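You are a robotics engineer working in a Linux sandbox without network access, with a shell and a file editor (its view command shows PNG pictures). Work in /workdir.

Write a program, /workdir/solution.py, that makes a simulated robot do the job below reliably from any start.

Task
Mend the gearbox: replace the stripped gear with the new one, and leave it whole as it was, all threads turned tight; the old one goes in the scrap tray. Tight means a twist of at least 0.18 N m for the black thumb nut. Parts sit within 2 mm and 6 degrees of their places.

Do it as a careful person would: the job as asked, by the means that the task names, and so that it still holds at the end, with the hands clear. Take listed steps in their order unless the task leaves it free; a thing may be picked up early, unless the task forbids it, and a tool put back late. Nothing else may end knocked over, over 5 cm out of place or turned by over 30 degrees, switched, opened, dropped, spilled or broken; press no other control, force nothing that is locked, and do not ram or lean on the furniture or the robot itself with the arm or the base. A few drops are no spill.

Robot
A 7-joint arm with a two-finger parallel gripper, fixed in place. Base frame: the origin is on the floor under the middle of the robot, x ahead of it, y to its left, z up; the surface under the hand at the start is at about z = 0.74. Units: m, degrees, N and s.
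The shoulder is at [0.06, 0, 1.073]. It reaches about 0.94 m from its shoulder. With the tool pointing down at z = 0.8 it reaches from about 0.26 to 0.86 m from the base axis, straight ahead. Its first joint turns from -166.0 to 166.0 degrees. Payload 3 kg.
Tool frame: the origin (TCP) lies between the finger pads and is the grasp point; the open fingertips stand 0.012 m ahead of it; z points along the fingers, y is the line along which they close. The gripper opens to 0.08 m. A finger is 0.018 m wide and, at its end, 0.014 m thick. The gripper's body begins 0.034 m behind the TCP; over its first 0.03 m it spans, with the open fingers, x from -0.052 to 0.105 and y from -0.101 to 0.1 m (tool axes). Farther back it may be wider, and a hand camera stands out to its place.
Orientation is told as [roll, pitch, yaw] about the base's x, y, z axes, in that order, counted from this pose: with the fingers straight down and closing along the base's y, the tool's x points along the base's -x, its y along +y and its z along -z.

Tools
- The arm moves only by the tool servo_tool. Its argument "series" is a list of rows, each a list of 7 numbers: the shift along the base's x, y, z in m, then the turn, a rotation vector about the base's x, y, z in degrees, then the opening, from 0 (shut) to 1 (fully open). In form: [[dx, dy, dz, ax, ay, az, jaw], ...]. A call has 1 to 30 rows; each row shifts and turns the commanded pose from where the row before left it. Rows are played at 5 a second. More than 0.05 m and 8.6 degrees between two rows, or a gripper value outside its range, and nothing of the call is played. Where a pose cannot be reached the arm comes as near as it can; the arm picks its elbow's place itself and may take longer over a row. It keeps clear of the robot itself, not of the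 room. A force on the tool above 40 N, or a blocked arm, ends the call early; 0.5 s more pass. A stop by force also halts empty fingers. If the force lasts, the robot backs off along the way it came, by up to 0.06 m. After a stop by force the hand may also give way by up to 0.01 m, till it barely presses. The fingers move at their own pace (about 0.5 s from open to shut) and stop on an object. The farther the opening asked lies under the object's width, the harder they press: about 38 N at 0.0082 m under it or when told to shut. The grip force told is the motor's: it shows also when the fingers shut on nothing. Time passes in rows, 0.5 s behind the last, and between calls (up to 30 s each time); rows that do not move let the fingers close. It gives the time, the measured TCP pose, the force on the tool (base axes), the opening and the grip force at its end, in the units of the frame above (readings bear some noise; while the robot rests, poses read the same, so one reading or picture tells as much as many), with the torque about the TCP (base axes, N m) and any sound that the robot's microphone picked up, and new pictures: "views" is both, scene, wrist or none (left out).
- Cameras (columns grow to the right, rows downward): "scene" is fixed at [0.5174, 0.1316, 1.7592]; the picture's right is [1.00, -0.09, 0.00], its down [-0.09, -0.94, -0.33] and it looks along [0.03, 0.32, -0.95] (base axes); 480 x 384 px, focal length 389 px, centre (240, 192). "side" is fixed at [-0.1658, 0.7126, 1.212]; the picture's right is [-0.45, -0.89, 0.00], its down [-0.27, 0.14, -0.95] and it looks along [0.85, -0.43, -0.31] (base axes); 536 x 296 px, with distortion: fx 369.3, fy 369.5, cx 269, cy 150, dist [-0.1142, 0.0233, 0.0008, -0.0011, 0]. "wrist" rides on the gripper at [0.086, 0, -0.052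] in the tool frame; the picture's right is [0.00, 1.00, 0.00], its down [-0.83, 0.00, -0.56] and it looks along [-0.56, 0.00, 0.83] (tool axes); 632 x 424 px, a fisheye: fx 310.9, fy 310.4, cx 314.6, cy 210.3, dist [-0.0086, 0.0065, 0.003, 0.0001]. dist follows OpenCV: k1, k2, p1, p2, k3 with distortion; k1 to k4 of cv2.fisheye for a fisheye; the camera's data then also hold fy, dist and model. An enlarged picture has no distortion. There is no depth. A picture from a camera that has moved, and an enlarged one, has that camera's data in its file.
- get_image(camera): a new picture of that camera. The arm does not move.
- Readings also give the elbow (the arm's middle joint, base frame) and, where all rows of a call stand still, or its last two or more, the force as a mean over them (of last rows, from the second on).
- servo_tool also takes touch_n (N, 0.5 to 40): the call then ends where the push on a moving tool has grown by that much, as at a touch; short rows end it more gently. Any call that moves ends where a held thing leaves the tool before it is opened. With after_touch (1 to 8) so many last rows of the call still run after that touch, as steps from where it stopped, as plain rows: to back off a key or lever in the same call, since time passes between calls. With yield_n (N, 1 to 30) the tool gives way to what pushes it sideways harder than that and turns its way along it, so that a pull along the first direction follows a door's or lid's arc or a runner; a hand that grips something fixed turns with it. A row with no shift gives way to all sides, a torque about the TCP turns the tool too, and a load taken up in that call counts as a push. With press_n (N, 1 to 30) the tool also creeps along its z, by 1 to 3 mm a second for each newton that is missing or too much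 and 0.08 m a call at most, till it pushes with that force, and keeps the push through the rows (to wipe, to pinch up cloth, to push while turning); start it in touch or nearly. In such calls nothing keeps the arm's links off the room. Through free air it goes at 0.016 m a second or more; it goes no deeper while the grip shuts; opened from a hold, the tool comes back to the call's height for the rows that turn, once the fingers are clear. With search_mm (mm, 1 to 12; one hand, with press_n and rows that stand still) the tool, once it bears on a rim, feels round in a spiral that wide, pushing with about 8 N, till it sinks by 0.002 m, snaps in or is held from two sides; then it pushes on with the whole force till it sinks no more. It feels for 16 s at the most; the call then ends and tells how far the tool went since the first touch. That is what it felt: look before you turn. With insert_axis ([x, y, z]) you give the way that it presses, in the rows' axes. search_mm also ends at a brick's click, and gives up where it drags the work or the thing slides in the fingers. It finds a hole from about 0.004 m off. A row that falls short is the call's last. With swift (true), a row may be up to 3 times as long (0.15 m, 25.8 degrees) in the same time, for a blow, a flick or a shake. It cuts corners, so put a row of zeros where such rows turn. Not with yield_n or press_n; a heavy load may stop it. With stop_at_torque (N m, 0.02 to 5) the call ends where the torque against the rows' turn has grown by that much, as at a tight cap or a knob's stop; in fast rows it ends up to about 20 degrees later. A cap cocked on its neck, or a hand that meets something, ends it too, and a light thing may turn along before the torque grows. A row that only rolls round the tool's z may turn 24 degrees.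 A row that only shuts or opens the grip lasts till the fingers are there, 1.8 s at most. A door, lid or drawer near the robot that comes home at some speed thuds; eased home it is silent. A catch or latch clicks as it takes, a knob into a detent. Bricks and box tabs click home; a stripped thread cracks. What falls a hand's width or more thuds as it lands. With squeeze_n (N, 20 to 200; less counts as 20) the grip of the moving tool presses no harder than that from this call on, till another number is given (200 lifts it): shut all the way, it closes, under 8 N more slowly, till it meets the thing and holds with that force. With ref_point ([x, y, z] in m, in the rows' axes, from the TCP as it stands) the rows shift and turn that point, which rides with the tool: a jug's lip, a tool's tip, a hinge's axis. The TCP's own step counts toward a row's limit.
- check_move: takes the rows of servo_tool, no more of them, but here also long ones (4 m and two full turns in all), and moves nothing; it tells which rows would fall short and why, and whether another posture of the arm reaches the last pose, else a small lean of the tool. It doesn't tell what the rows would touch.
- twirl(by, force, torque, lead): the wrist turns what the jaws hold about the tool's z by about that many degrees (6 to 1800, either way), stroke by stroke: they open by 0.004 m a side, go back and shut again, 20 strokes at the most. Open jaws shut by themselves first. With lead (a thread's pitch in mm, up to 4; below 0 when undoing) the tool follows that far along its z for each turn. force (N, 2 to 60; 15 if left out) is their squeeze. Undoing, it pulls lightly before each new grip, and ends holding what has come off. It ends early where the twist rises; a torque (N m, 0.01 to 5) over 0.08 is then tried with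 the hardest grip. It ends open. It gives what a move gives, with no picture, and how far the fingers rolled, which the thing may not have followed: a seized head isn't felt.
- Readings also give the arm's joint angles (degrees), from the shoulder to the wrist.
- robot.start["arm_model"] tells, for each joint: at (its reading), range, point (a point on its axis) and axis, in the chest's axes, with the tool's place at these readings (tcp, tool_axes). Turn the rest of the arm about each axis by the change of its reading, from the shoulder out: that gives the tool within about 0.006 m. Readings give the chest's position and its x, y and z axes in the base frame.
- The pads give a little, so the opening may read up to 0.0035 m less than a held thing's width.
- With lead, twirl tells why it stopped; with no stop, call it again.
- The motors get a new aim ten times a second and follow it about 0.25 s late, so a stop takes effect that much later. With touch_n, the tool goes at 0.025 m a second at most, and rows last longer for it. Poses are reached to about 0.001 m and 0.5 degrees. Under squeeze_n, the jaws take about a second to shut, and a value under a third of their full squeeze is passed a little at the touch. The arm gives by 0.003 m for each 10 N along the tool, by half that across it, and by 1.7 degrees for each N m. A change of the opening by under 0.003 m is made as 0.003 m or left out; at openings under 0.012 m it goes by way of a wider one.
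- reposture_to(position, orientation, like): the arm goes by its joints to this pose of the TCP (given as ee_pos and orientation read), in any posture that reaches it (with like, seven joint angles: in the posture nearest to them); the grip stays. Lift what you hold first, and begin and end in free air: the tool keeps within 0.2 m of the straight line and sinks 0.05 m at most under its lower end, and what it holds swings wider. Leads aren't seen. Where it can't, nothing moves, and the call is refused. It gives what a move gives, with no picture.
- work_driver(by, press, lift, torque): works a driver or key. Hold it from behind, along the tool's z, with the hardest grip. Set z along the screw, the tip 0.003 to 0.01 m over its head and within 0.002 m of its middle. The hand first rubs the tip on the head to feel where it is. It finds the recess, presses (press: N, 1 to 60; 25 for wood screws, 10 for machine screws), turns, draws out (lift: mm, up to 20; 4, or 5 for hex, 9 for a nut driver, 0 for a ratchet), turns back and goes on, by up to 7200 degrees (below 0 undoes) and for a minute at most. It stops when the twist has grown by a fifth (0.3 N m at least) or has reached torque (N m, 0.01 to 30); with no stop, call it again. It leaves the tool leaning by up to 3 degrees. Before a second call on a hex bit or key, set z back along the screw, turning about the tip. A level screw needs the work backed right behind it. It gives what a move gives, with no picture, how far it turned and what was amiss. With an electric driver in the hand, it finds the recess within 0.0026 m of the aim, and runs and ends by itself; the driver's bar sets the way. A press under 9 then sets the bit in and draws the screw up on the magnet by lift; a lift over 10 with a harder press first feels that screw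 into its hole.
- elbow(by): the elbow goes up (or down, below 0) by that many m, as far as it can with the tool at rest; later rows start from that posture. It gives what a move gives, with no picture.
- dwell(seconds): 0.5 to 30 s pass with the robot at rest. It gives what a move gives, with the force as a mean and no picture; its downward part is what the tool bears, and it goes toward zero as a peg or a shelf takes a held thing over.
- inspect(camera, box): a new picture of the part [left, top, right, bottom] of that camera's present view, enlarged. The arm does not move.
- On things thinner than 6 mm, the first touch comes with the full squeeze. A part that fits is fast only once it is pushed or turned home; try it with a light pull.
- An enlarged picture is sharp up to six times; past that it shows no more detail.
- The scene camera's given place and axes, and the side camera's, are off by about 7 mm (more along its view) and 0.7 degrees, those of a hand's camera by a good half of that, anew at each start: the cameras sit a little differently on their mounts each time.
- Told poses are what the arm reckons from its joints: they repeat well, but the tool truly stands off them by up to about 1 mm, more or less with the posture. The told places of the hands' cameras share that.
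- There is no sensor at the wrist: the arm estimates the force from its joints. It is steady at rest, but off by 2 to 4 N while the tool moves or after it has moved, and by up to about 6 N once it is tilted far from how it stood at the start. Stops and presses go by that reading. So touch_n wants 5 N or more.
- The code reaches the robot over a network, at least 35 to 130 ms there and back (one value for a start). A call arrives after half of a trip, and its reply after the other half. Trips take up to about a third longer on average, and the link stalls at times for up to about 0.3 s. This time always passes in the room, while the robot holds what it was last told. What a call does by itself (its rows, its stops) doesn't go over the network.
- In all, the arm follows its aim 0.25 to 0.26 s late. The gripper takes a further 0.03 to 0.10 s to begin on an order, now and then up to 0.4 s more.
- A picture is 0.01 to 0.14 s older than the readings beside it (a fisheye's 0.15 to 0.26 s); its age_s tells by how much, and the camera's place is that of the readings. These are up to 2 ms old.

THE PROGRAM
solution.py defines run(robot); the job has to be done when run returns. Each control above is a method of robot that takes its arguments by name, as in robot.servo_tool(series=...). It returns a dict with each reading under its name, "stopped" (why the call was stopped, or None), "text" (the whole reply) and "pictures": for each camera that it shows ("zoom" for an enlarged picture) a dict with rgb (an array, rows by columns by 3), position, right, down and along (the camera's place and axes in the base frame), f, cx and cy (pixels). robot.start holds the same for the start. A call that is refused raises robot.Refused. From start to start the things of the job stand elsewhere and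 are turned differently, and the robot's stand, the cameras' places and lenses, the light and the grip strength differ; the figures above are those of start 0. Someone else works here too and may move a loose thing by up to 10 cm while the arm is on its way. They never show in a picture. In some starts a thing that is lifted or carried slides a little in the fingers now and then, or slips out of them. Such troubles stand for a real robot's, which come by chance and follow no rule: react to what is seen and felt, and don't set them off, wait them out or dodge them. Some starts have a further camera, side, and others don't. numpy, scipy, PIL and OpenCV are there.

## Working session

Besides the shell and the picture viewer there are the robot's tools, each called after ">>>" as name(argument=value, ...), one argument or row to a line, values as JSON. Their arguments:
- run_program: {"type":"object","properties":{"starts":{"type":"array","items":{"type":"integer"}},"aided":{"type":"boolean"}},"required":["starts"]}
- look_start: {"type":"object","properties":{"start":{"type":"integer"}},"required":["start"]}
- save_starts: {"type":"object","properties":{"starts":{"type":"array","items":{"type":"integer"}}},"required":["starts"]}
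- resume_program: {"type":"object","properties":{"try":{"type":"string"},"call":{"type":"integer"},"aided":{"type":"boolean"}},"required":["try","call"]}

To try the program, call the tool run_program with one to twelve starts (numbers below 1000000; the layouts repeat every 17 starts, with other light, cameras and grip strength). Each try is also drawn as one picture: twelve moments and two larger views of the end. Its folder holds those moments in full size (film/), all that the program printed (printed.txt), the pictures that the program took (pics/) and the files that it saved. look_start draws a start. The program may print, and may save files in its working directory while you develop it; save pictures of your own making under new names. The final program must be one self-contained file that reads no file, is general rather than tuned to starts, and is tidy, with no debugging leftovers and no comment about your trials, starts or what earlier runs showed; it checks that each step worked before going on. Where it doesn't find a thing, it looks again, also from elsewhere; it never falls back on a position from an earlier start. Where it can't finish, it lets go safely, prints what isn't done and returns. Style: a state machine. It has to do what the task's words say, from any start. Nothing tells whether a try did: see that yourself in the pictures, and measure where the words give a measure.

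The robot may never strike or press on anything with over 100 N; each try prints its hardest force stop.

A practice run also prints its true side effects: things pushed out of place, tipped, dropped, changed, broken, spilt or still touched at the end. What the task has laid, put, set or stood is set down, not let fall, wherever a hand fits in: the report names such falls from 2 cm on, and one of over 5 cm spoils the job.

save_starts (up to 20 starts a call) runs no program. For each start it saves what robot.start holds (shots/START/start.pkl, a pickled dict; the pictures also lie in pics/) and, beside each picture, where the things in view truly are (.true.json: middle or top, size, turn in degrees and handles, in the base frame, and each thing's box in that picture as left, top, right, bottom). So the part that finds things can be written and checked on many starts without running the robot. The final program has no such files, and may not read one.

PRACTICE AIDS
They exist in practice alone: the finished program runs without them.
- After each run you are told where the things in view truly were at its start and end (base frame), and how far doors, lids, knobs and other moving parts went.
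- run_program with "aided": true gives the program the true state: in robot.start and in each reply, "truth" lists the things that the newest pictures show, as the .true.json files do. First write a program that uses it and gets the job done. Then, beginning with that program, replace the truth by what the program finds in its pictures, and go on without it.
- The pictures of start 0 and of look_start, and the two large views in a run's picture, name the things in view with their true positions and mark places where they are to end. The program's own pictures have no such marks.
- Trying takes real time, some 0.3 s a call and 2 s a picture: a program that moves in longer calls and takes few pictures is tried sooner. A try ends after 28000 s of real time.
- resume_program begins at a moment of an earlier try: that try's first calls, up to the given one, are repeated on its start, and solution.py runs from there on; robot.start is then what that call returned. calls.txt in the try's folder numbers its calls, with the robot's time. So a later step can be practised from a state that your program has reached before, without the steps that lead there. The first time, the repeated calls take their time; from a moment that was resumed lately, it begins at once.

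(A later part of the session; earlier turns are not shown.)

>>> run_program(
  starts=[8],
  aided=true,
)

```text
start 8: the program ran to its end; ended at 7 s after 12 calls; force stops 0; side effects: none; picture: runs/002_start8/film.png
truly, at the start (base frame, m): new gear middle [0.651, 0.14, 0.75], turned -170.0 degrees; double gear middle [0.64, -0.007, 0.774], turned -90.0 degrees; input pinion middle [0.64, 0.027, 0.774], turned -90.0 degrees; gearbox top plate middle [0.64, -0.012, 0.794], turned -90.0 degrees; black thumb nut middle [0.64, 0.056, 0.805], turned -90.0 degrees; black thumb nut middle [0.64, -0.08, 0.805], turned -90.0 degrees; stripped gear middle [0.64, -0.042, 0.77], turned -90.0 degrees; scrap tray top [0.625, -0.22, 0.744], turned 33.0 degrees; long side board middle [0.535, 0.298, 0.761], turned -90.0 degrees
truly, at the end (base frame, m): new gear middle [0.651, 0.14, 0.75], turned -170.0 degrees; double gear middle [0.64, -0.007, 0.774], turned -90.0 degrees; input pinion middle [0.64, 0.027, 0.774], turned -90.0 degrees; gearbox top plate middle [0.64, -0.012, 0.794], turned -90.0 degrees; black thumb nut middle [0.64, 0.056, 0.805], turned -90.0 degrees; black thumb nut middle [0.64, -0.08, 0.805], turned -90.0 degrees; stripped gear middle [0.64, -0.042, 0.77], turned -90.0 degrees; scrap tray top [0.625, -0.22, 0.744], turned 33.0 degrees; gearbox leaflet middle [0.883, -0.131, 0.873], turned -101.0 degrees; scrap tray middle [0.625, -0.22, 0.751], turned 33.0 degrees; canopy hoop middle [0.795, 0.172, 0.763], turned -90.0 degrees; canopy hoop middle [0.795, 0.216, 0.763], turned -90.0 degrees; mudguard middle [0.635, 0.303, 0.756], turned -90.0 degrees; mudguard middle [0.693, 0.303, 0.756], turned -90.0 degrees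; long side board middle [0.579, 0.298, 0.761], turned -90.0 degrees; long side board middle [0.535, 0.298, 0.761], turned -90.0 degrees
08, 0.805], 'size': [0.026, 0.026, 0.014], 'yaw': -90.0, 'tilt': 0, 'foot_top_z': [0.798, 0.812]}, {'name': 'stripped gear', 'centre': [0.64, -0.042, 0.77], 'size': [0.049, 0.047, 0.02], 'yaw': -90.0, 'tilt': 0, 'foot_top_z': [0.76, 0.78]}, {'name': 'scrap tray', 'top': [0.625, -0.22, 0.744], 'size': [0.099, 0.089], 'yaw': 33.0}, {'name': 'long side board', 'centre': [0.535, 0.298, 0.761], 'size': [0.174, 0.012, 0.042], 'yaw': -90.0, 'tilt': 0, 'foot_top_z': [0.74, 0.782]}]
4.00 times; it has an f, cx and cy of its own
clock: 2.3
ee_pos: [0.6197, -0.0129, 0.9499]
orientation: [0.1, 0.2, 0.1]
wrist_force: [-1.3, 1.2, 2.0]
moment: [-0.12, -0.1, -0.2]
opening: 0.0799
grasp_force: 0.0
joint angles: [20.8, 11.9, -22.5, 123.5, 6.4, 45.9, -5.9]
elbow: [0.202, 0.0202, 1.3669]
joints allow a turn about the tool's z of: [160.0, -210.0]
chest position: [0.0, -0.0, 1.0731]
chest axes: [[1.0, 0.0, 0.0001], [0.0, 1.0, 0.0], [-0.0001, 0.0, 1.0]]
2.48 times; it has an f, cx and cy of its own
{'position': array([ 0.5334, -0.0126,  1.0017]), 'right': array([4.0e-04, 1.0e+00, 1.7e-03]), 'down': array([ 0.8281, -0.0012,  0.5606]), 'along': array([ 0.5606,  0.0012, -0.8281]), 'f': 770.1, 'cx': 314.6, 'cy': 230.7, 'age_s': 0.181}
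clock: 3.7
ee_pos: [0.6406, -0.0125, 0.8696]
orientation: [0.0, 0.1, 0.1]
wrist_force: [1.4, 2.5, 1.6]
moment: [-0.28, 0.3, -0.1]
opening: 0.0799
grasp_force: 0.1
joint angles: [17.9, 23.6, -19.2, 120.5, 12.4, 37.8, -9.8]
elbow: [0.257, 0.0352, 1.331]
joints allow a turn about the tool's z of: [160.0, -240.0]
chest position: [0.0001, -0.0, 1.0731]
chest axes: [[1.0, 0.0, 0.0], [0.0, 1.0, 0.0], [0.0, 0.0, 1.0]]
clock: 5.6
ee_pos: [0.5599, -0.0121, 0.8197]
orientation: [0.0, -25.0, 0.1]
wrist_force: [-0.9, 4.3, 3.2]
moment: [-0.2, -0.03, -0.14]
opening: 0.0799
grasp_force: 0.0
joint angles: [-15.8, 22.8, 20.0, 148.0, 28.7, -16.8, -28.6]
elbow: [0.254, -0.026, 1.3339]
joints allow a turn about the tool's z of: [200.0, -280.0]
chest position: [0.0001, 0.0001, 1.0731]
chest axes: [[1.0, 0.0, 0.0], [0.0, 1.0, -0.0001], [0.0, 0.0001, 1.0]]
clock: 7.2
ee_pos: [0.6606, -0.0505, 0.9501]
orientation: [0.1, -29.7, 0.0]
wrist_force: [-0.2, 4.8, -0.3]
moment: [-0.34, -0.03, -0.43]
opening: 0.0799
grasp_force: 0.1
joint angles: [1.5, 12.2, -3.5, 134.2, 23.6, 4.2, -24.8]
elbow: [0.207, -0.0011, 1.364]
joints allow a turn about the tool's z of: [170.0, -250.0]
chest position: [0.0002, -0.0, 1.0731]
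chest axes: [[1.0, 0.0, -0.0001], [0.0, 1.0, 0.0], [0.0001, 0.0, 1.0]]
```

```bash
cd /workdir; ls -R runs; cat runs/002_start8/calls.txt; head -c 1500 runs/002_start8/printed.txt
```

```text
runs:
002_start8

runs/002_start8:
calls.txt
film
film.png
pics
printed.txt
solution.py

runs/002_start8/film:
00_0s.png
01_0s.png
02_2s.png
03_2s.png
04_4s.png
05_4s.png
06_6s.png
07_6s.png
08_7s.png
09_7s.png
10_7s.png
11_7s.png

runs/002_start8/pics:
000_scene.json
000_scene.png
000_side.json
000_side.png
000_wrist.json
000_wrist.png
001_zoom.json
001_zoom.png
002_zoom.json
002_zoom.png
003_zoom.json
003_zoom.png
004_scene.json
004_scene.png
004_wrist.json
004_wrist.png
005_zoom.json
005_zoom.png
006_scene.json
006_scene.png
006_wrist.json
006_wrist.png
007_zoom.json
007_zoom.png
008_scene.json
008_scene.png
008_wrist.json
008_wrist.png
009_zoom.json
009_zoom.png
010_scene.json
010_scene.png
010_wrist.json
010_wrist.png
011_zoom.json
011_zoom.png
012_zoom.json
012_zoom.png
1 0.1 s inspect
2 0.1 s inspect
3 0.2 s inspect
4 2.3 s servo_tool
5 2.4 s inspect
6 3.7 s servo_tool
7 3.8 s inspect
8 5.6 s servo_tool
9 5.6 s inspect
10 7.2 s servo_tool
11 7.3 s inspect
12 7.3 s inspect
['Refused', 'start']
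[{'name': 'new gear', 'centre': [0.651, 0.14, 0.75], 'size': [0.049, 0.047, 0.02], 'yaw': -170.0, 'tilt': 0, 'foot_top_z': [0.74, 0.76]}, {'name': 'double gear', 'centre': [0.64, -0.007, 0.774], 'size': [0.043, 0.042, 0.029], 'yaw': -90.0, 'tilt': 0, 'foot_top_z': [0.76, 0.789]}, {'name': 'input pinion', 'centre': [0.64, 0.027, 0.774], 'size': [0.023, 0.022, 0.029], 'yaw': -90.0, 'tilt': 0, 'foot_top_z': [0.76, 0.789]}, {'name': 'gearbox top plate', 'centre': [0.64, -0.012, 0.794], 'size': [0.156, 0.034, 0.008], 'yaw': -90.0, 'tilt': 0, 'foot_top_z': [0.79, 0.798]}, {'name': 'black thumb nut', 'centre': [0.64, 0.056, 0.805], 'size': [0.026, 0.026, 0.014], 'yaw': -90.0, 'tilt': 0, 'foot_top_z': [0.798, 0.812]}, {'name': 'black thumb nut', 'centre': [0.64, -0.08, 0.805], 'size': [0.026, 0.026, 0.014], 'yaw': -90.0, 'tilt': 0, 'foot_top_z': [0.798, 0.812]}, {'name': 'stripped gear', 'centre': [0.64, -0.042, 0.77], 'size': [0.049, 0.047, 0.02], 'yaw': -90.0, 'tilt': 0, 'foot_top_z': [0.76, 0.78]}, {'name': 'scrap tray', 'top': [0.625, -0.22, 0.744], 'size': [0.099, 0.089], 'yaw': 33.0}, {'name': 'long side board', 'centre': [0.535, 0.298, 0.761], 'size': [0.174, 0.012, 0.042], 'yaw': -90.0, 'tilt': 0, 'foot_top_z': [0.74, 0.782]}]
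4.00 times; it has an f, cx and cy of its own
clock: 2.3
ee_pos: [0.6197, -0.0129, 0.9499]
orientation: [0.1, 0.2, 0.1]
wrist_force: [-1.3, 1.2, 2.0]
moment: [-0.12, -0.1, -0.2]
opening: 0.0799
grasp_force: 0.0
joint angles: [20.8, 
```

View /workdir/runs/002_start8/film.png

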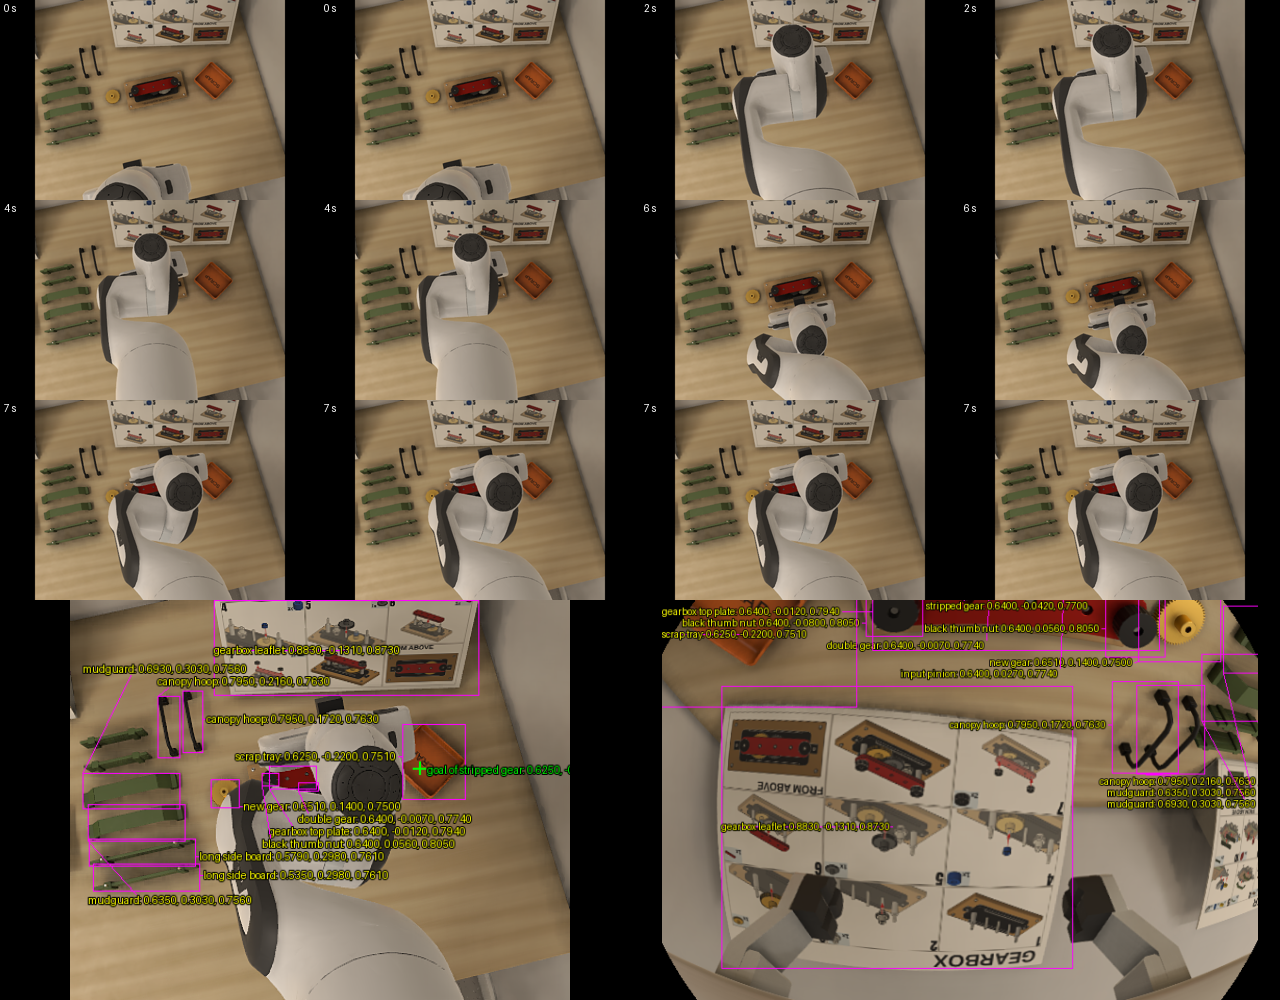

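```bash
cd /workdir; cat > mont.py <<'EOF'
import sys, cv2, numpy as np
def mont(files,out,cols=2,scale=1.0,rot=False,gain=1.0):
    ims=[cv2.imread(f) if isinstance(f,str) else f for f in files]
    if rot: ims=[i[::-1,::-1] for i in ims]
    ims=[cv2.resize(i,None,fx=scale,fy=scale,interpolation=cv2.INTER_CUBIC) for i in ims]
    h=max(i.shape[0] for i in ims); w=max(i.shape[1] for i in ims)
    rows=(len(ims)+cols-1)//cols
    m=np.zeros((rows*h,cols*w,3),np.uint8)
    for k,i in enumerate(ims):
        i=np.clip(i*gain,0,255).astype(np.uint8) if gain!=1 else i.copy()
        if isinstance(files[k],str): cv2.putText(i,files[k].split('/')[-1],(3,14),0,0.45,(0,255,255),1)
        m[k//cols*h:k//cols*h+i.shape[0],k%cols*w:k%cols*w+i.shape[1]]=i
    cv2.imwrite(out,m)
if __name__=='__main__':
    import argparse
    ap=argparse.ArgumentParser(); ap.add_argument('out'); ap.add_argument('files',nargs='+'); ap.add_argument('-c',type=int,default=2); ap.add_argument('-s',type=float,default=1); ap.add_argument('-r',action='store_true'); ap.add_argument('-g',type=float,default=1)
    a=ap.parse_args(); mont(a.files,a.out,a.c,a.s,a.r,a.g)
EOF
P=runs/002_start8/pics; python3 mont.py tmp/a.png $P/00[123]_zoom.png $P/010_wrist.png -s 1.3; python3 mont.py tmp/b.png $P/004_wrist.png $P/005_zoom.png $P/006_wrist.png $P/007_zoom.png $P/008_wrist.png $P/009_zoom.png -r -s 1.2;  python3 mont.py tmp/c.png $P/01[12]_zoom.png -r -s 1.8; cat $P/00[57]_zoom.json
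```

```text
{"position": [0.5334, -0.0126, 1.0017], "right": [0.0004, 1.0, 0.0017], "down": [0.8281, -0.0012, 0.5606], "along": [0.5606, 0.0012, -0.8281], "f": 770.1, "cx": 314.6, "cy": 230.7, "age_s": 0.181}{"position": [0.554, -0.012, 0.9215], "right": [-0.0006, 1.0, 0.0006], "down": [0.8273, 0.0001, 0.5618], "along": [0.5618, 0.0008, -0.8273], "f": 546.2, "cx": 314.8, "cy": 305.2, "age_s": 0.187}
```

View /workdir/tmp/a.png

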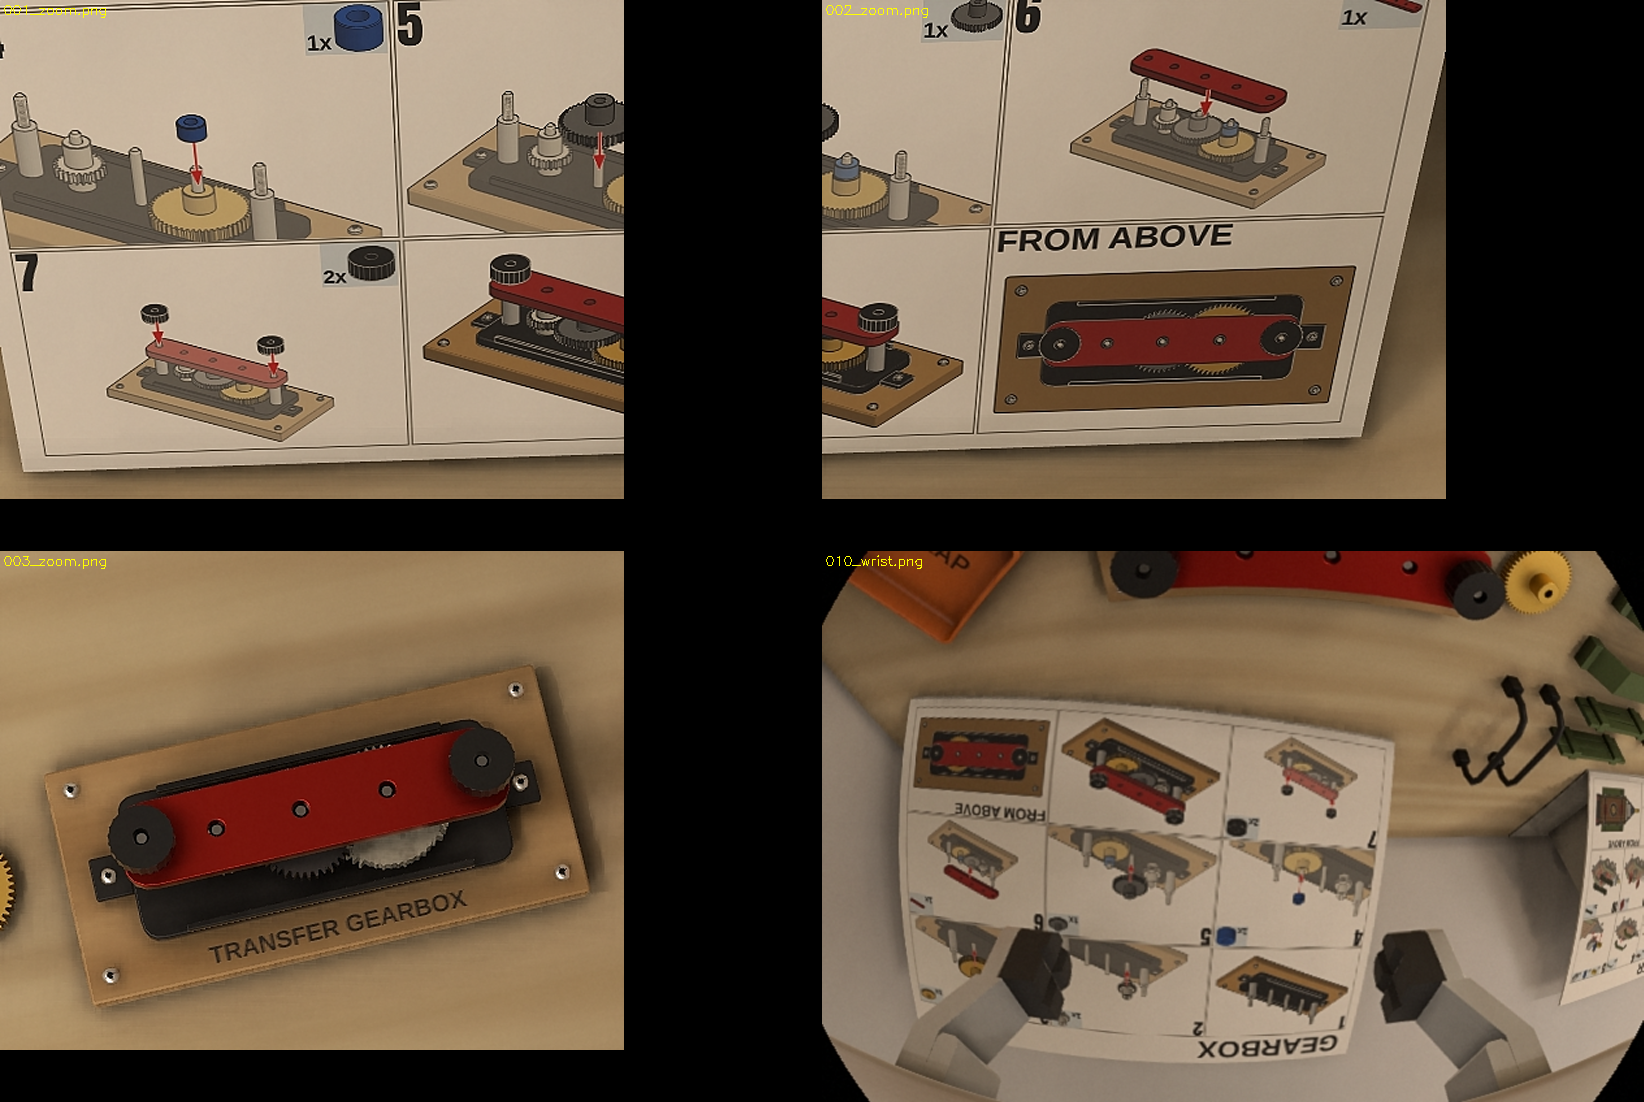

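View /workdir/tmp/b.png

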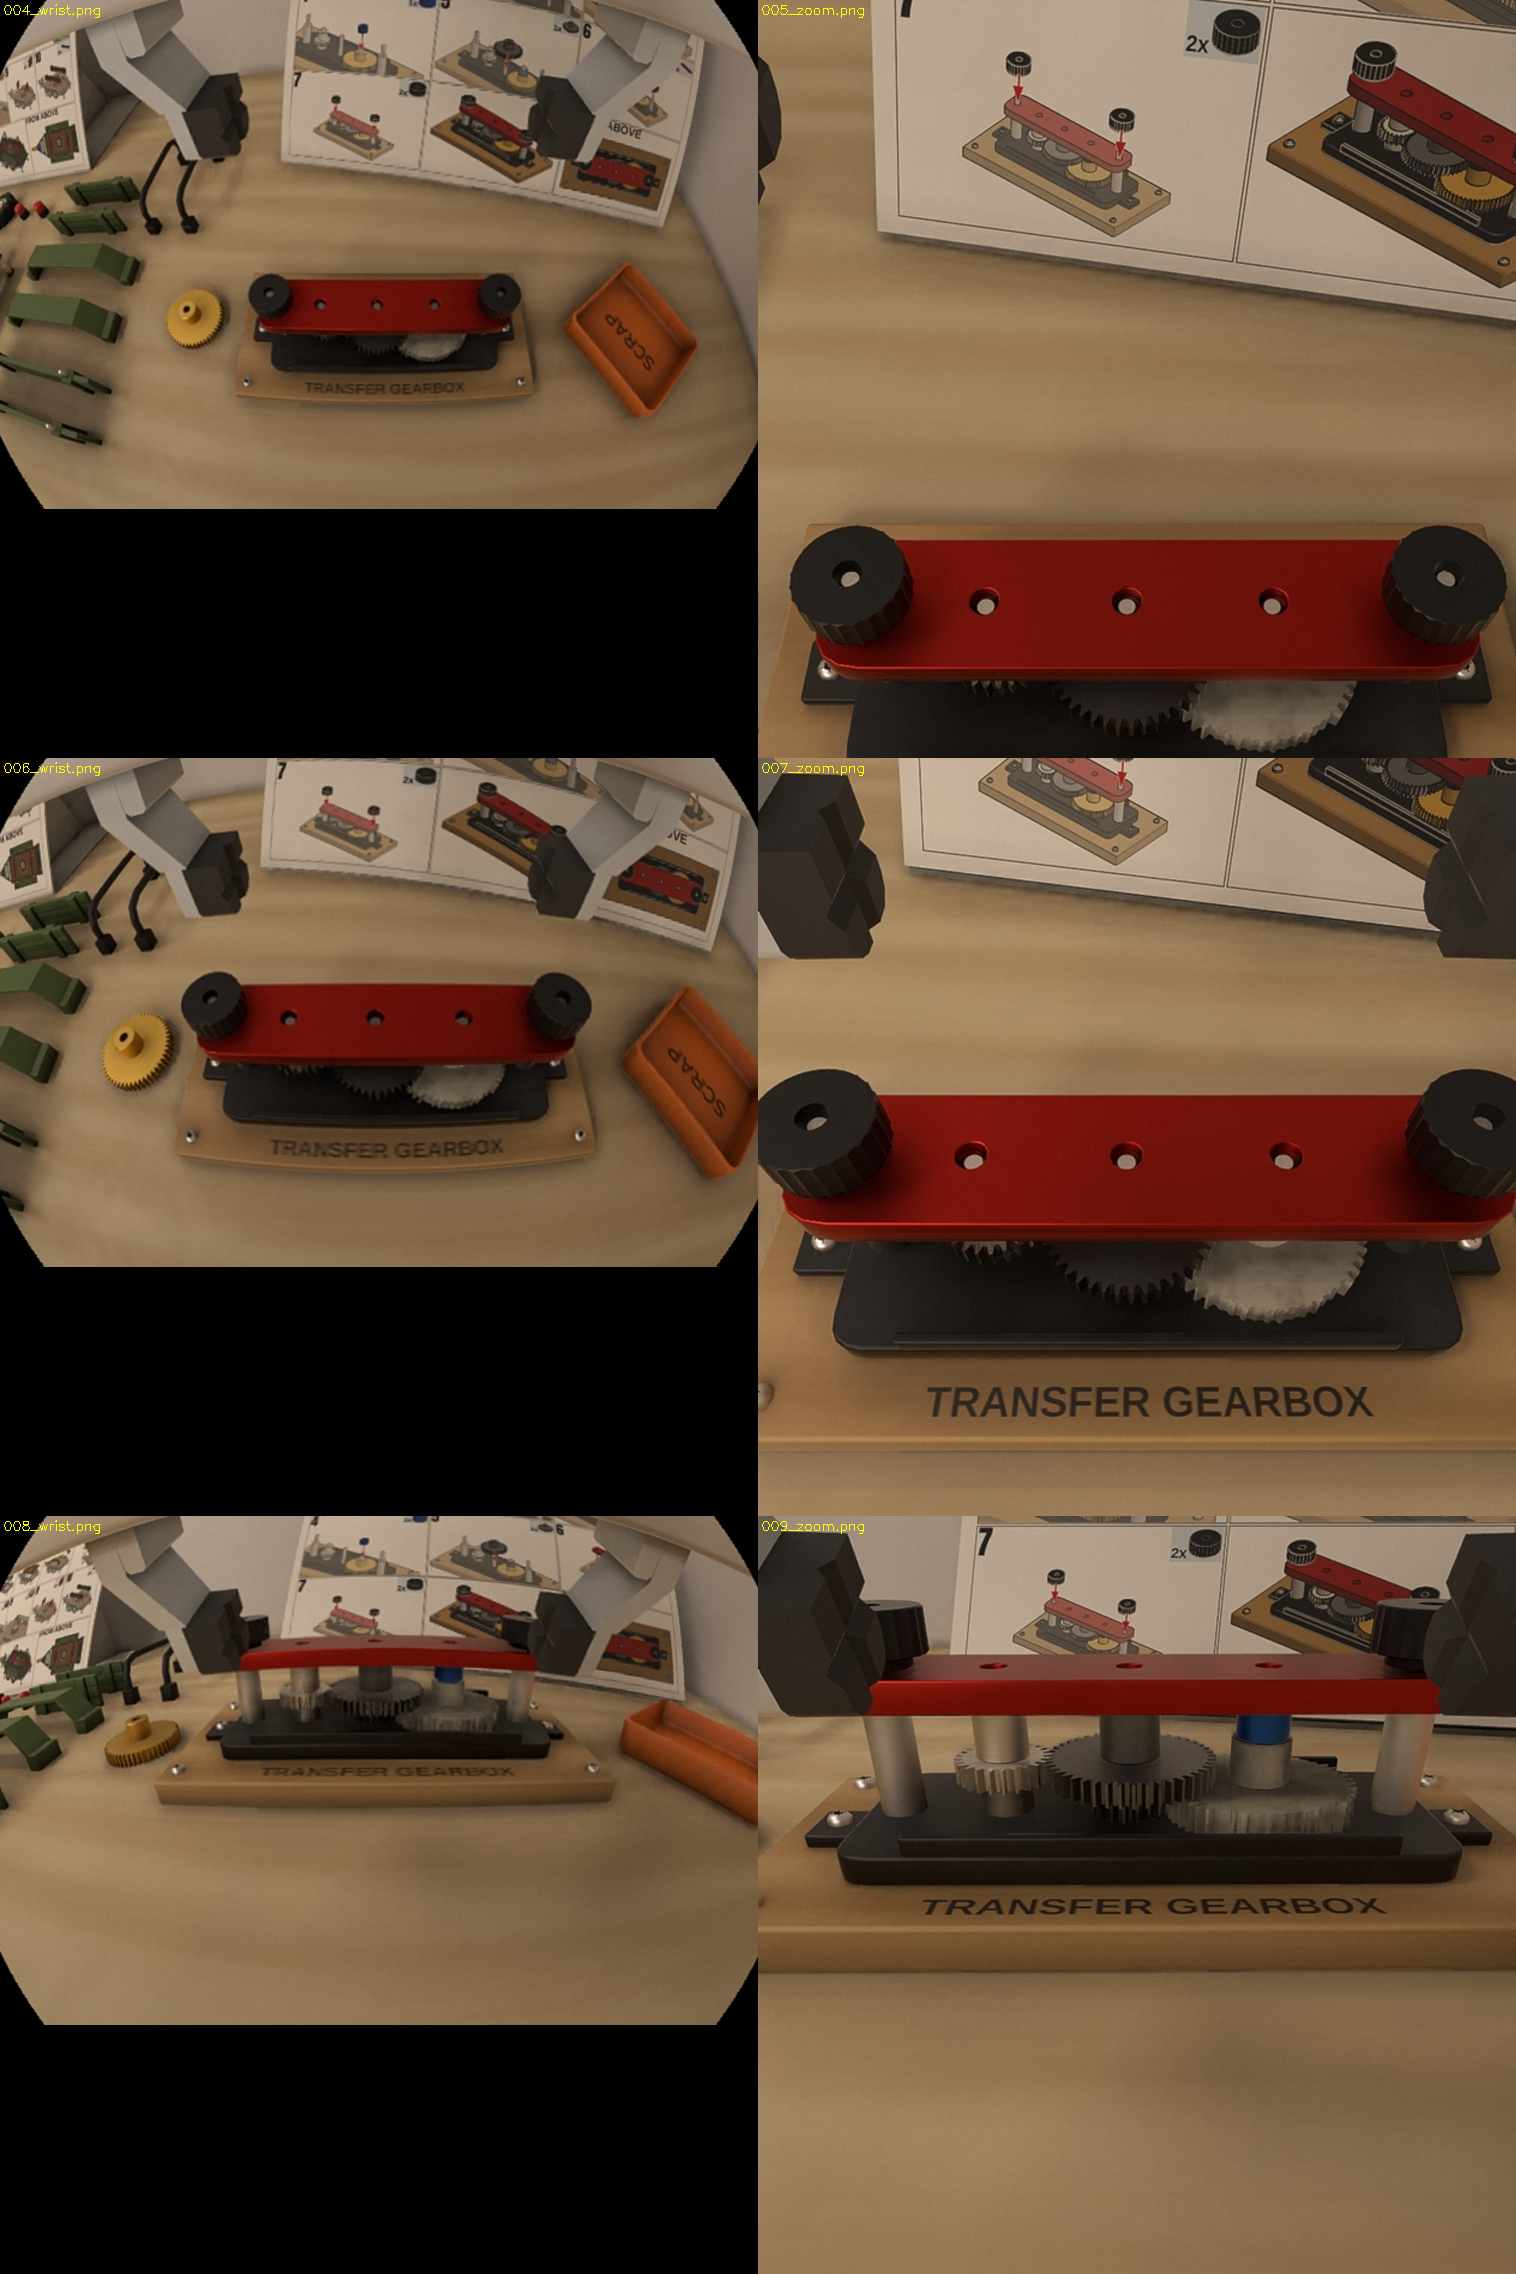

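View /workdir/tmp/c.png

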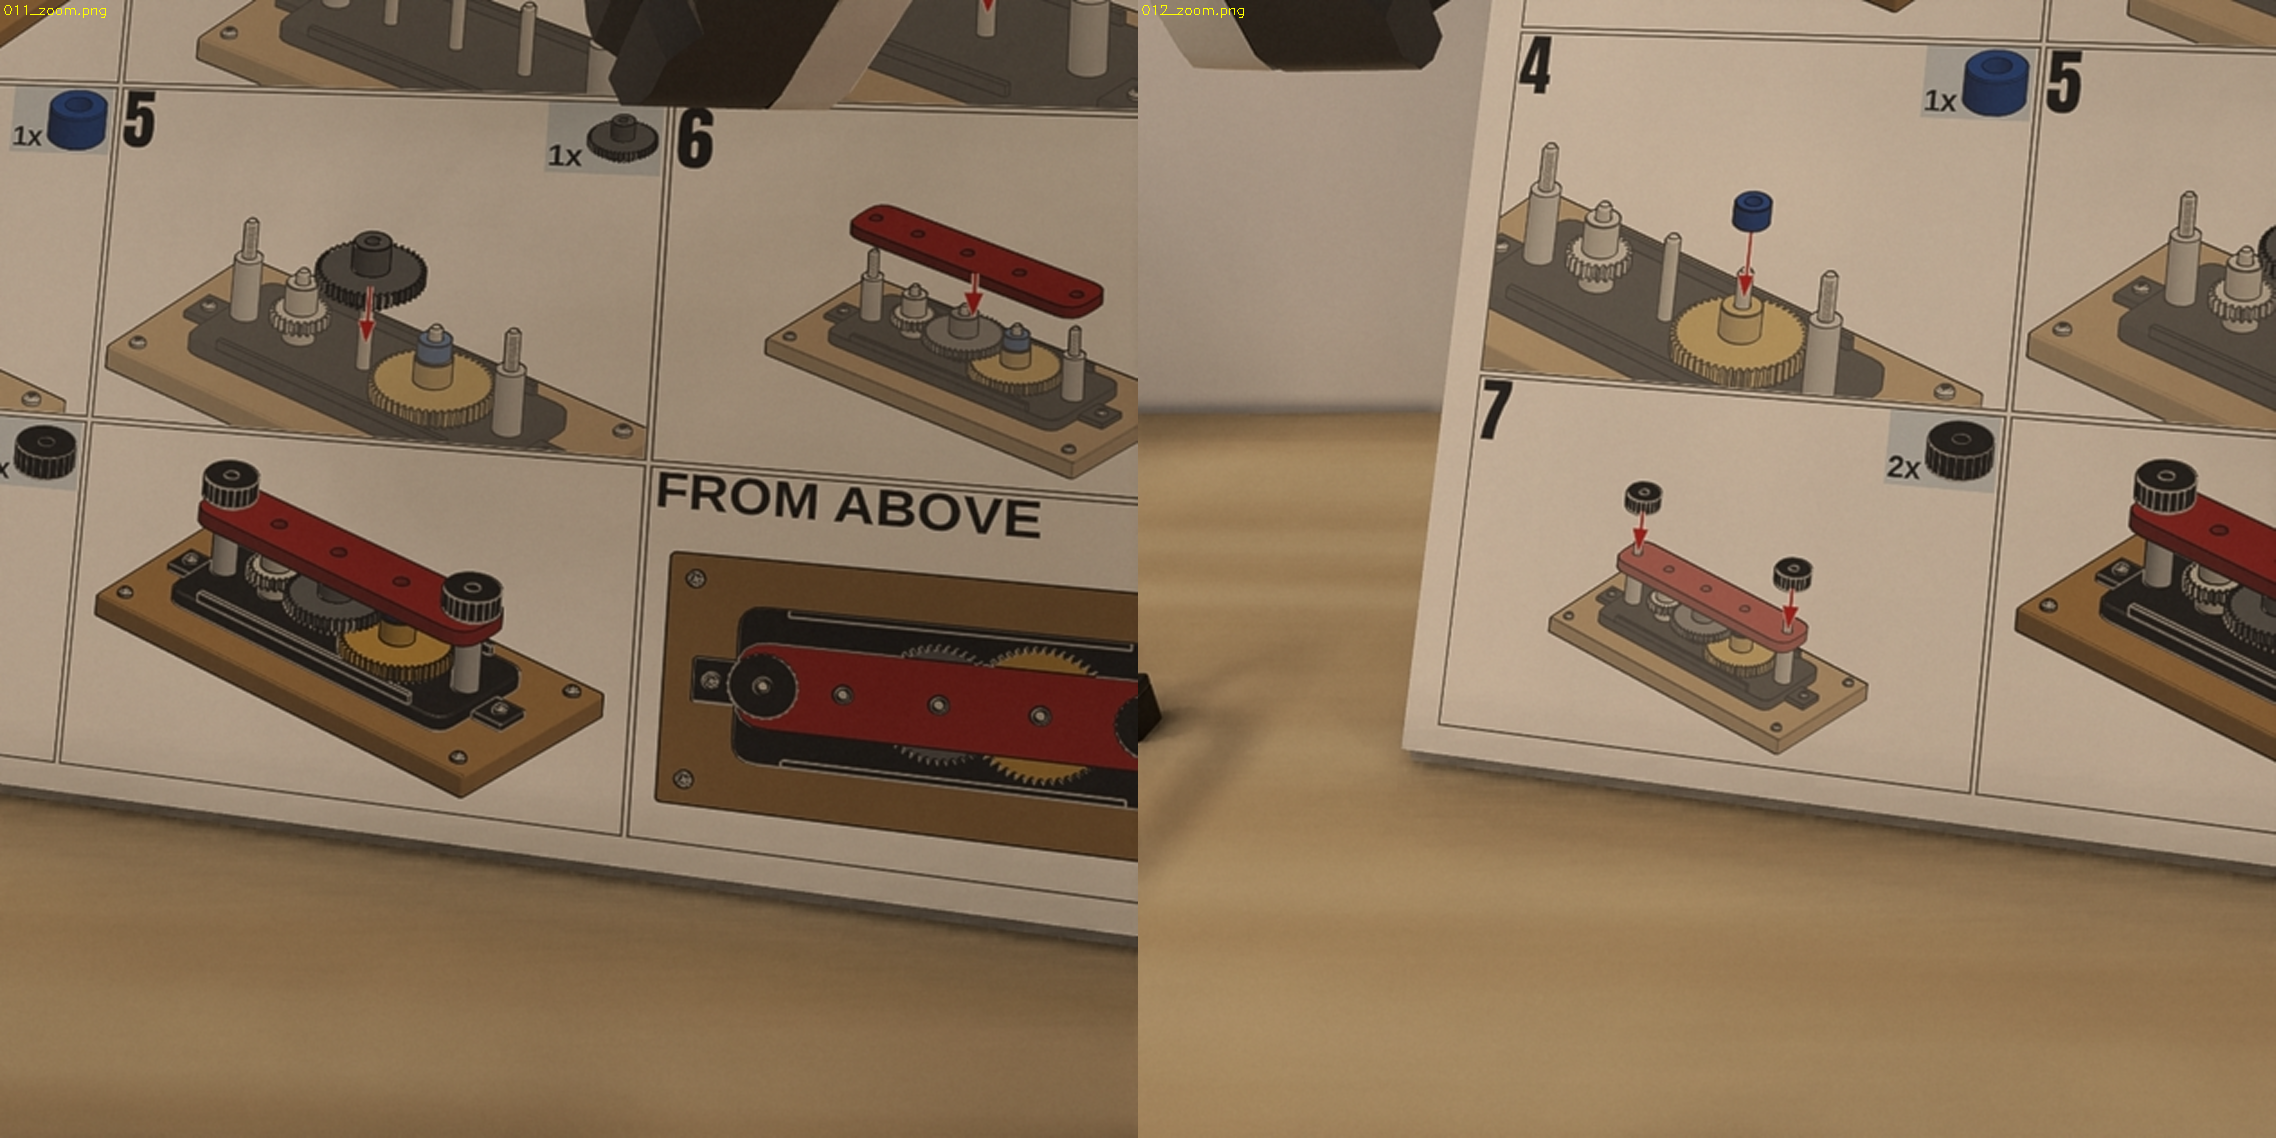

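```bash
cd /workdir; cat > explib.py <<'EOF'
import numpy as np, pickle
from scipy.spatial.transform import Rotation as Rot
R0=np.diag([-1.,1,-1])
def Rof(o): return Rot.from_euler('xyz',o,degrees=True).as_matrix()@R0
def short(r):
    skip=('chest','elbow','joints allow')
    return ' | '.join(l for l in r['text'].split('\n') if not l.startswith(skip))
class A:
    def __init__(s,r):
        s.r=r; s.last=r.start; s.sync(); s.jaw=min(1.0,r.start['opening']/0.08); s.n=0
        if r.start['grasp_force']>5: s.jaw=0.0
    def sync(s):
        s.p=np.array(s.last['ee_pos']); s.R=Rof(s.last['orientation'])
    def call(s,name,**k):
        r=getattr(s.r,name)(**k); s.n+=1
        if 'ee_pos' in r: s.last=r
        print(s.n,name,{a:b for a,b in k.items() if a!='series'},'->',short(r)); return r
    def go(s,p,yaw=None,pitch=0,views='none',step=0.04,hold=0,**k):
        R=s.R if yaw is None else Rot.from_euler('z',yaw,degrees=True).as_matrix()@Rot.from_euler('y',pitch,degrees=True).as_matrix()@R0
        d=np.array(p)-s.p; rv=Rot.from_matrix(R@s.R.T).as_rotvec(degrees=True)
        n=int(max(1,np.ceil(np.linalg.norm(d)/step),np.ceil(np.linalg.norm(rv)/8)))
        rows=[list(d/n)+list(rv/n)+[s.jaw]]*n+[[0]*6+[s.jaw]]*hold
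        rows=[[float(v) for v in r] for r in rows]
        r=s.call('servo_tool',series=rows,views=views,**k); s.p=np.array(p,float); s.R=R
        if r['stopped'] or 'press_n' in k: s.sync()
        return r
    def up(s,dz,**k): return s.go(s.p+[0,0,dz],**k)
    def grip(s,w,**k):
        s.jaw=w/0.08
        return s.call('servo_tool',series=[[0,0,0,0,0,0,s.jaw]],views='none',**k)
    def zoom(s,box=(235,250,395,410)):
        r=s.call('inspect',camera='wrist',box=list(box)); s.truth(r); return r
    def truth(s,r):
        for t in r.get('truth',[]):
            if any(w in t['name'] for w in ('gear','nut','spacer','pinion')) and 'leaflet' not in t['name']: print('     ',t['name'],t.get('centre'),t['size'],t['yaw'],t.get('tilt'),t.get('foot_top_z'))
EOF
cat > e1.py <<'EOF'
def run(robot):
    a=A(robot)
    a.go([0.64,0.056,0.87],0,hold=1)
    a.grip(0.045)
    a.zoom((215,200,415,400))
    a.go([0.64,0.056,0.812],step=0.02,hold=1)
    a.zoom()
    a.grip(0.0,squeeze_n=30)
    a.zoom()
    a.call('twirl',by=-360,force=30,torque=0.6,lead=-1.0); a.sync()
    a.zoom()
    a.call('twirl',by=-360,force=15,lead=-1.0); a.sync()
    a.zoom()
    a.call('twirl',by=-1800,force=15,lead=-1.0); a.sync()
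    a.zoom()
EOF
cat explib.py e1.py > solution.py
```

```text
(no output)
```

>>> run_program(
  starts=[8],
  aided=true,
)

```text
start 8: the program ran to its end; ended at 137 s after 13 calls; force stops 0; side effects: none; picture: runs/003_start8/film.png
truly, at the start (base frame, m): new gear middle [0.651, 0.14, 0.75], turned -170.0 degrees; double gear middle [0.64, -0.007, 0.774], turned -90.0 degrees; input pinion middle [0.64, 0.027, 0.774], turned -90.0 degrees; gearbox top plate middle [0.64, -0.012, 0.794], turned -90.0 degrees; black thumb nut middle [0.64, 0.056, 0.805], turned -90.0 degrees; black thumb nut middle [0.64, -0.08, 0.805], turned -90.0 degrees; stripped gear middle [0.64, -0.042, 0.77], turned -90.0 degrees; scrap tray top [0.625, -0.22, 0.744], turned 33.0 degrees; long side board middle [0.535, 0.298, 0.761], turned -90.0 degrees
truly, at the end (base frame, m): new gear middle [0.651, 0.14, 0.75], turned -170.0 degrees; double gear middle [0.64, -0.007, 0.774], turned -90.0 degrees; input pinion middle [0.64, 0.027, 0.774], turned -90.0 degrees; gearbox top plate middle [0.64, -0.012, 0.794], turned -90.0 degrees; black thumb nut middle [0.64, 0.056, 0.81], turned 140.0 degrees; black thumb nut middle [0.64, -0.08, 0.805], turned -90.0 degrees; stripped gear middle [0.64, -0.042, 0.77], turned -90.0 degrees; scrap tray top [0.625, -0.22, 0.744], turned 33.0 degrees; canopy hoop middle [0.795, 0.172, 0.763], turned -90.0 degrees; canopy hoop middle [0.795, 0.216, 0.763], turned -90.0 degrees; mudguard middle [0.635, 0.303, 0.756], turned -90.0 degrees; long side board middle [0.579, 0.298, 0.761], turned -90.0 degrees; mudguard middle [0.693, 0.303, 0.756], turned -90.0 degrees; long side board middle [0.535, 0.298, 0.761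], turned -90.0 degrees; short end board middle [0.747, 0.313, 0.756], turned 0.0 degrees; scrap tray middle [0.625, -0.22, 0.751], turned 33.0 degrees
, 0.789]
      gearbox top plate [0.64, -0.012, 0.794] [0.156, 0.034, 0.008] -90.0 0 [0.79, 0.798]
      black thumb nut [0.64, 0.056, 0.806] [0.026, 0.026, 0.014] -90.0 0 [0.799, 0.813]
      black thumb nut [0.64, -0.08, 0.805] [0.026, 0.026, 0.014] -90.0 0 [0.798, 0.812]
      stripped gear [0.64, -0.042, 0.77] [0.049, 0.047, 0.02] -90.0 0 [0.76, 0.78]
10 twirl {'by': -360, 'force': 15, 'lead': -1.0} -> clock: 62.6 | ee_pos: [0.6402, 0.0552, 0.814] | orientation: [0.1, 0.2, -179.3] | wrist_force: [-0.2, 3.3, 2.6] | mean force: [-0.01, 3.31, 2.48] | moment: [-0.16, 0.12, -0.04] | opening: 0.0394 | grasp_force: 0.0 | joint angles: [-24.9, 33.9, 29.7, 118.6, -29.4, 34.5, -155.5] | fingers rolled: -360.0 | strokes: 3
11 inspect {'camera': 'wrist', 'box': [235, 250, 395, 410]} -> 3.15 times; it has an f, cx and cy of its own
      new gear [0.651, 0.14, 0.75] [0.049, 0.047, 0.02] -170.0 0 [0.74, 0.76]
      double gear [0.64, -0.007, 0.774] [0.043, 0.042, 0.029] -90.0 0 [0.76, 0.789]
      input pinion [0.64, 0.027, 0.774] [0.023, 0.022, 0.029] -90.0 0 [0.76, 0.789]
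      gearbox top plate [0.64, -0.012, 0.794] [0.156, 0.034, 0.008] -90.0 0 [0.79, 0.798]
      black thumb nut [0.64, 0.056, 0.807] [0.026, 0.026, 0.014] -90.0 0 [0.8, 0.814]
      black thumb nut [0.64, -0.08, 0.805] [0.026, 0.026, 0.014] -90.0 0 [0.798, 0.812]
      stripped gear [0.64, -0.042, 0.77] [0.049, 0.047, 0.02] -90.0 0 [0.76, 0.78]
12 twirl {'by': -1800, 'force': 15, 'lead': -1.0} -> clock: 136.7 | ee_pos: [0.6399, 0.0555, 0.817] | orientation: [-0.5, 0.3, -129.1] | wrist_force: [2.4, 3.0, 2.1] | mean force: [2.36, 2.91, 2.09] | moment: [-0.17, 0.16, -0.15] | opening: 0.0394 | grasp_force: 0.1 | joint angles: [-37.7, 39.4, 43.0, 117.3, -41.5, 39.8, -198.5] | fingers rolled: -950.0 | strokes: 6
13 inspect {'camera': 'wrist', 'box': [235, 250, 395, 410]} -> 3.15 times; it has an f, cx and cy of its own
      new gear [0.651, 0.14, 0.75] [0.049, 0.047, 0.02] -170.0 0 [0.74, 0.76]
      double gear [0.64, -0.007, 0.774] [0.043, 0.042, 0.029] -90.0 0 [0.76, 0.789]
      input pinion [0.64, 0.027, 0.774] [0.023, 0.022, 0.029] -90.0 0 [0.76, 0.789]
      gearbox top plate [0.64, -0.012, 0.794] [0.156, 0.034, 0.008] -90.0 0 [0.79, 0.798]
      black thumb nut [0.64, 0.056, 0.81] [0.026, 0.026, 0.014] 140.0 0 [0.803, 0.817]
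      black thumb nut [0.64, -0.08, 0.805] [0.026, 0.026, 0.014] -90.0 0 [0.798, 0.812]
      stripped gear [0.64, -0.042, 0.77] [0.049, 0.047, 0.02] -90.0 0 [0.76, 0.78]
```

```bash
cd /workdir; grep -v '^      ' runs/003_start8/printed.txt; P=runs/003_start8/pics; python3 mont.py tmp/a.png $P/*_zoom.png -c 3 -r -s 0.9 -g 1.5
```

```text
1 servo_tool {'views': 'none'} -> clock: 2.5 | ee_pos: [0.6399, 0.0558, 0.8701] | orientation: [0.0, 0.1, 0.1] | wrist_force: [-1.5, 1.6, 2.4] | moment: [-0.2, -0.18, -0.22] | opening: 0.0799 | grasp_force: 0.1 | joint angles: [21.1, 23.4, -15.7, 120.2, 10.1, 37.7, -1.5]
2 servo_tool {'views': 'none'} -> clock: 3.5 | ee_pos: [0.6398, 0.056, 0.8702] | orientation: [0.0, 0.0, 0.1] | wrist_force: [-1.6, 1.7, 2.2] | mean force: [-1.53, 1.57, 2.21] | moment: [-0.21, -0.18, -0.22] | opening: 0.0449 | grasp_force: 0.1 | joint angles: [21.1, 23.4, -15.7, 120.2, 10.1, 37.7, -1.4]
3 inspect {'camera': 'wrist', 'box': [215, 200, 415, 400]} -> 2.63 times; it has an f, cx and cy of its own
4 servo_tool {'views': 'none'} -> clock: 5.0 | ee_pos: [0.6399, 0.0564, 0.8123] | orientation: [0.0, 0.0, 0.1] | wrist_force: [1.0, 3.4, -0.2] | moment: [-0.29, 0.28, -0.01] | opening: 0.0449 | grasp_force: 0.0 | joint angles: [19.3, 30.4, -13.3, 119.5, 12.8, 31.5, -3.3]
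5 inspect {'camera': 'wrist', 'box': [235, 250, 395, 410]} -> 3.15 times; it has an f, cx and cy of its own
6 servo_tool {'views': 'none', 'squeeze_n': 30} -> clock: 6.3 | ee_pos: [0.6399, 0.055, 0.8124] | orientation: [-0.1, 0.0, 0.0] | wrist_force: [-0.1, 1.3, 0.5] | mean force: [0.74, 2.19, 0.3] | moment: [-0.45, 0.28, 0.07] | opening: 0.0252 | grasp_force: 27.1 | joint angles: [19.3, 30.4, -13.4, 119.5, 12.8, 31.5, -3.2]
7 inspect {'camera': 'wrist', 'box': [235, 250, 395, 410]} -> 3.15 times; it has an f, cx and cy of its own
8 twirl {'by': -360, 'force': 30, 'torque': 0.6, 'lead': -1.0} -> clock: 30.0 | ee_pos: [0.6406, 0.0555, 0.8132] | orientation: [0.1, 0.1, -179.7] | wrist_force: [0.0, 3.0, 1.8] | mean force: [0.04, 3.0, 1.92] | moment: [-0.46, 0.01, -0.11] | opening: 0.0391 | grasp_force: 0.1 | joint angles: [-20.9, 32.8, 25.6, 118.7, -25.3, 33.7, -157.8] | fingers rolled: -360.0 | strokes: 3
9 inspect {'camera': 'wrist', 'box': [235, 250, 395, 410]} -> 3.15 times; it has an f, cx and cy of its own
10 twirl {'by': -360, 'force': 15, 'lead': -1.0} -> clock: 62.6 | ee_pos: [0.6402, 0.0552, 0.814] | orientation: [0.1, 0.2, -179.3] | wrist_force: [-0.2, 3.3, 2.6] | mean force: [-0.01, 3.31, 2.48] | moment: [-0.16, 0.12, -0.04] | opening: 0.0394 | grasp_force: 0.0 | joint angles: [-24.9, 33.9, 29.7, 118.6, -29.4, 34.5, -155.5] | fingers rolled: -360.0 | strokes: 3
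11 inspect {'camera': 'wrist', 'box': [235, 250, 395, 410]} -> 3.15 times; it has an f, cx and cy of its own
12 twirl {'by': -1800, 'force': 15, 'lead': -1.0} -> clock: 136.7 | ee_pos: [0.6399, 0.0555, 0.817] | orientation: [-0.5, 0.3, -129.1] | wrist_force: [2.4, 3.0, 2.1] | mean force: [2.36, 2.91, 2.09] | moment: [-0.17, 0.16, -0.15] | opening: 0.0394 | grasp_force: 0.1 | joint angles: [-37.7, 39.4, 43.0, 117.3, -41.5, 39.8, -198.5] | fingers rolled: -950.0 | strokes: 6
13 inspect {'camera': 'wrist', 'box': [235, 250, 395, 410]} -> 3.15 times; it has an f, cx and cy of its own
```

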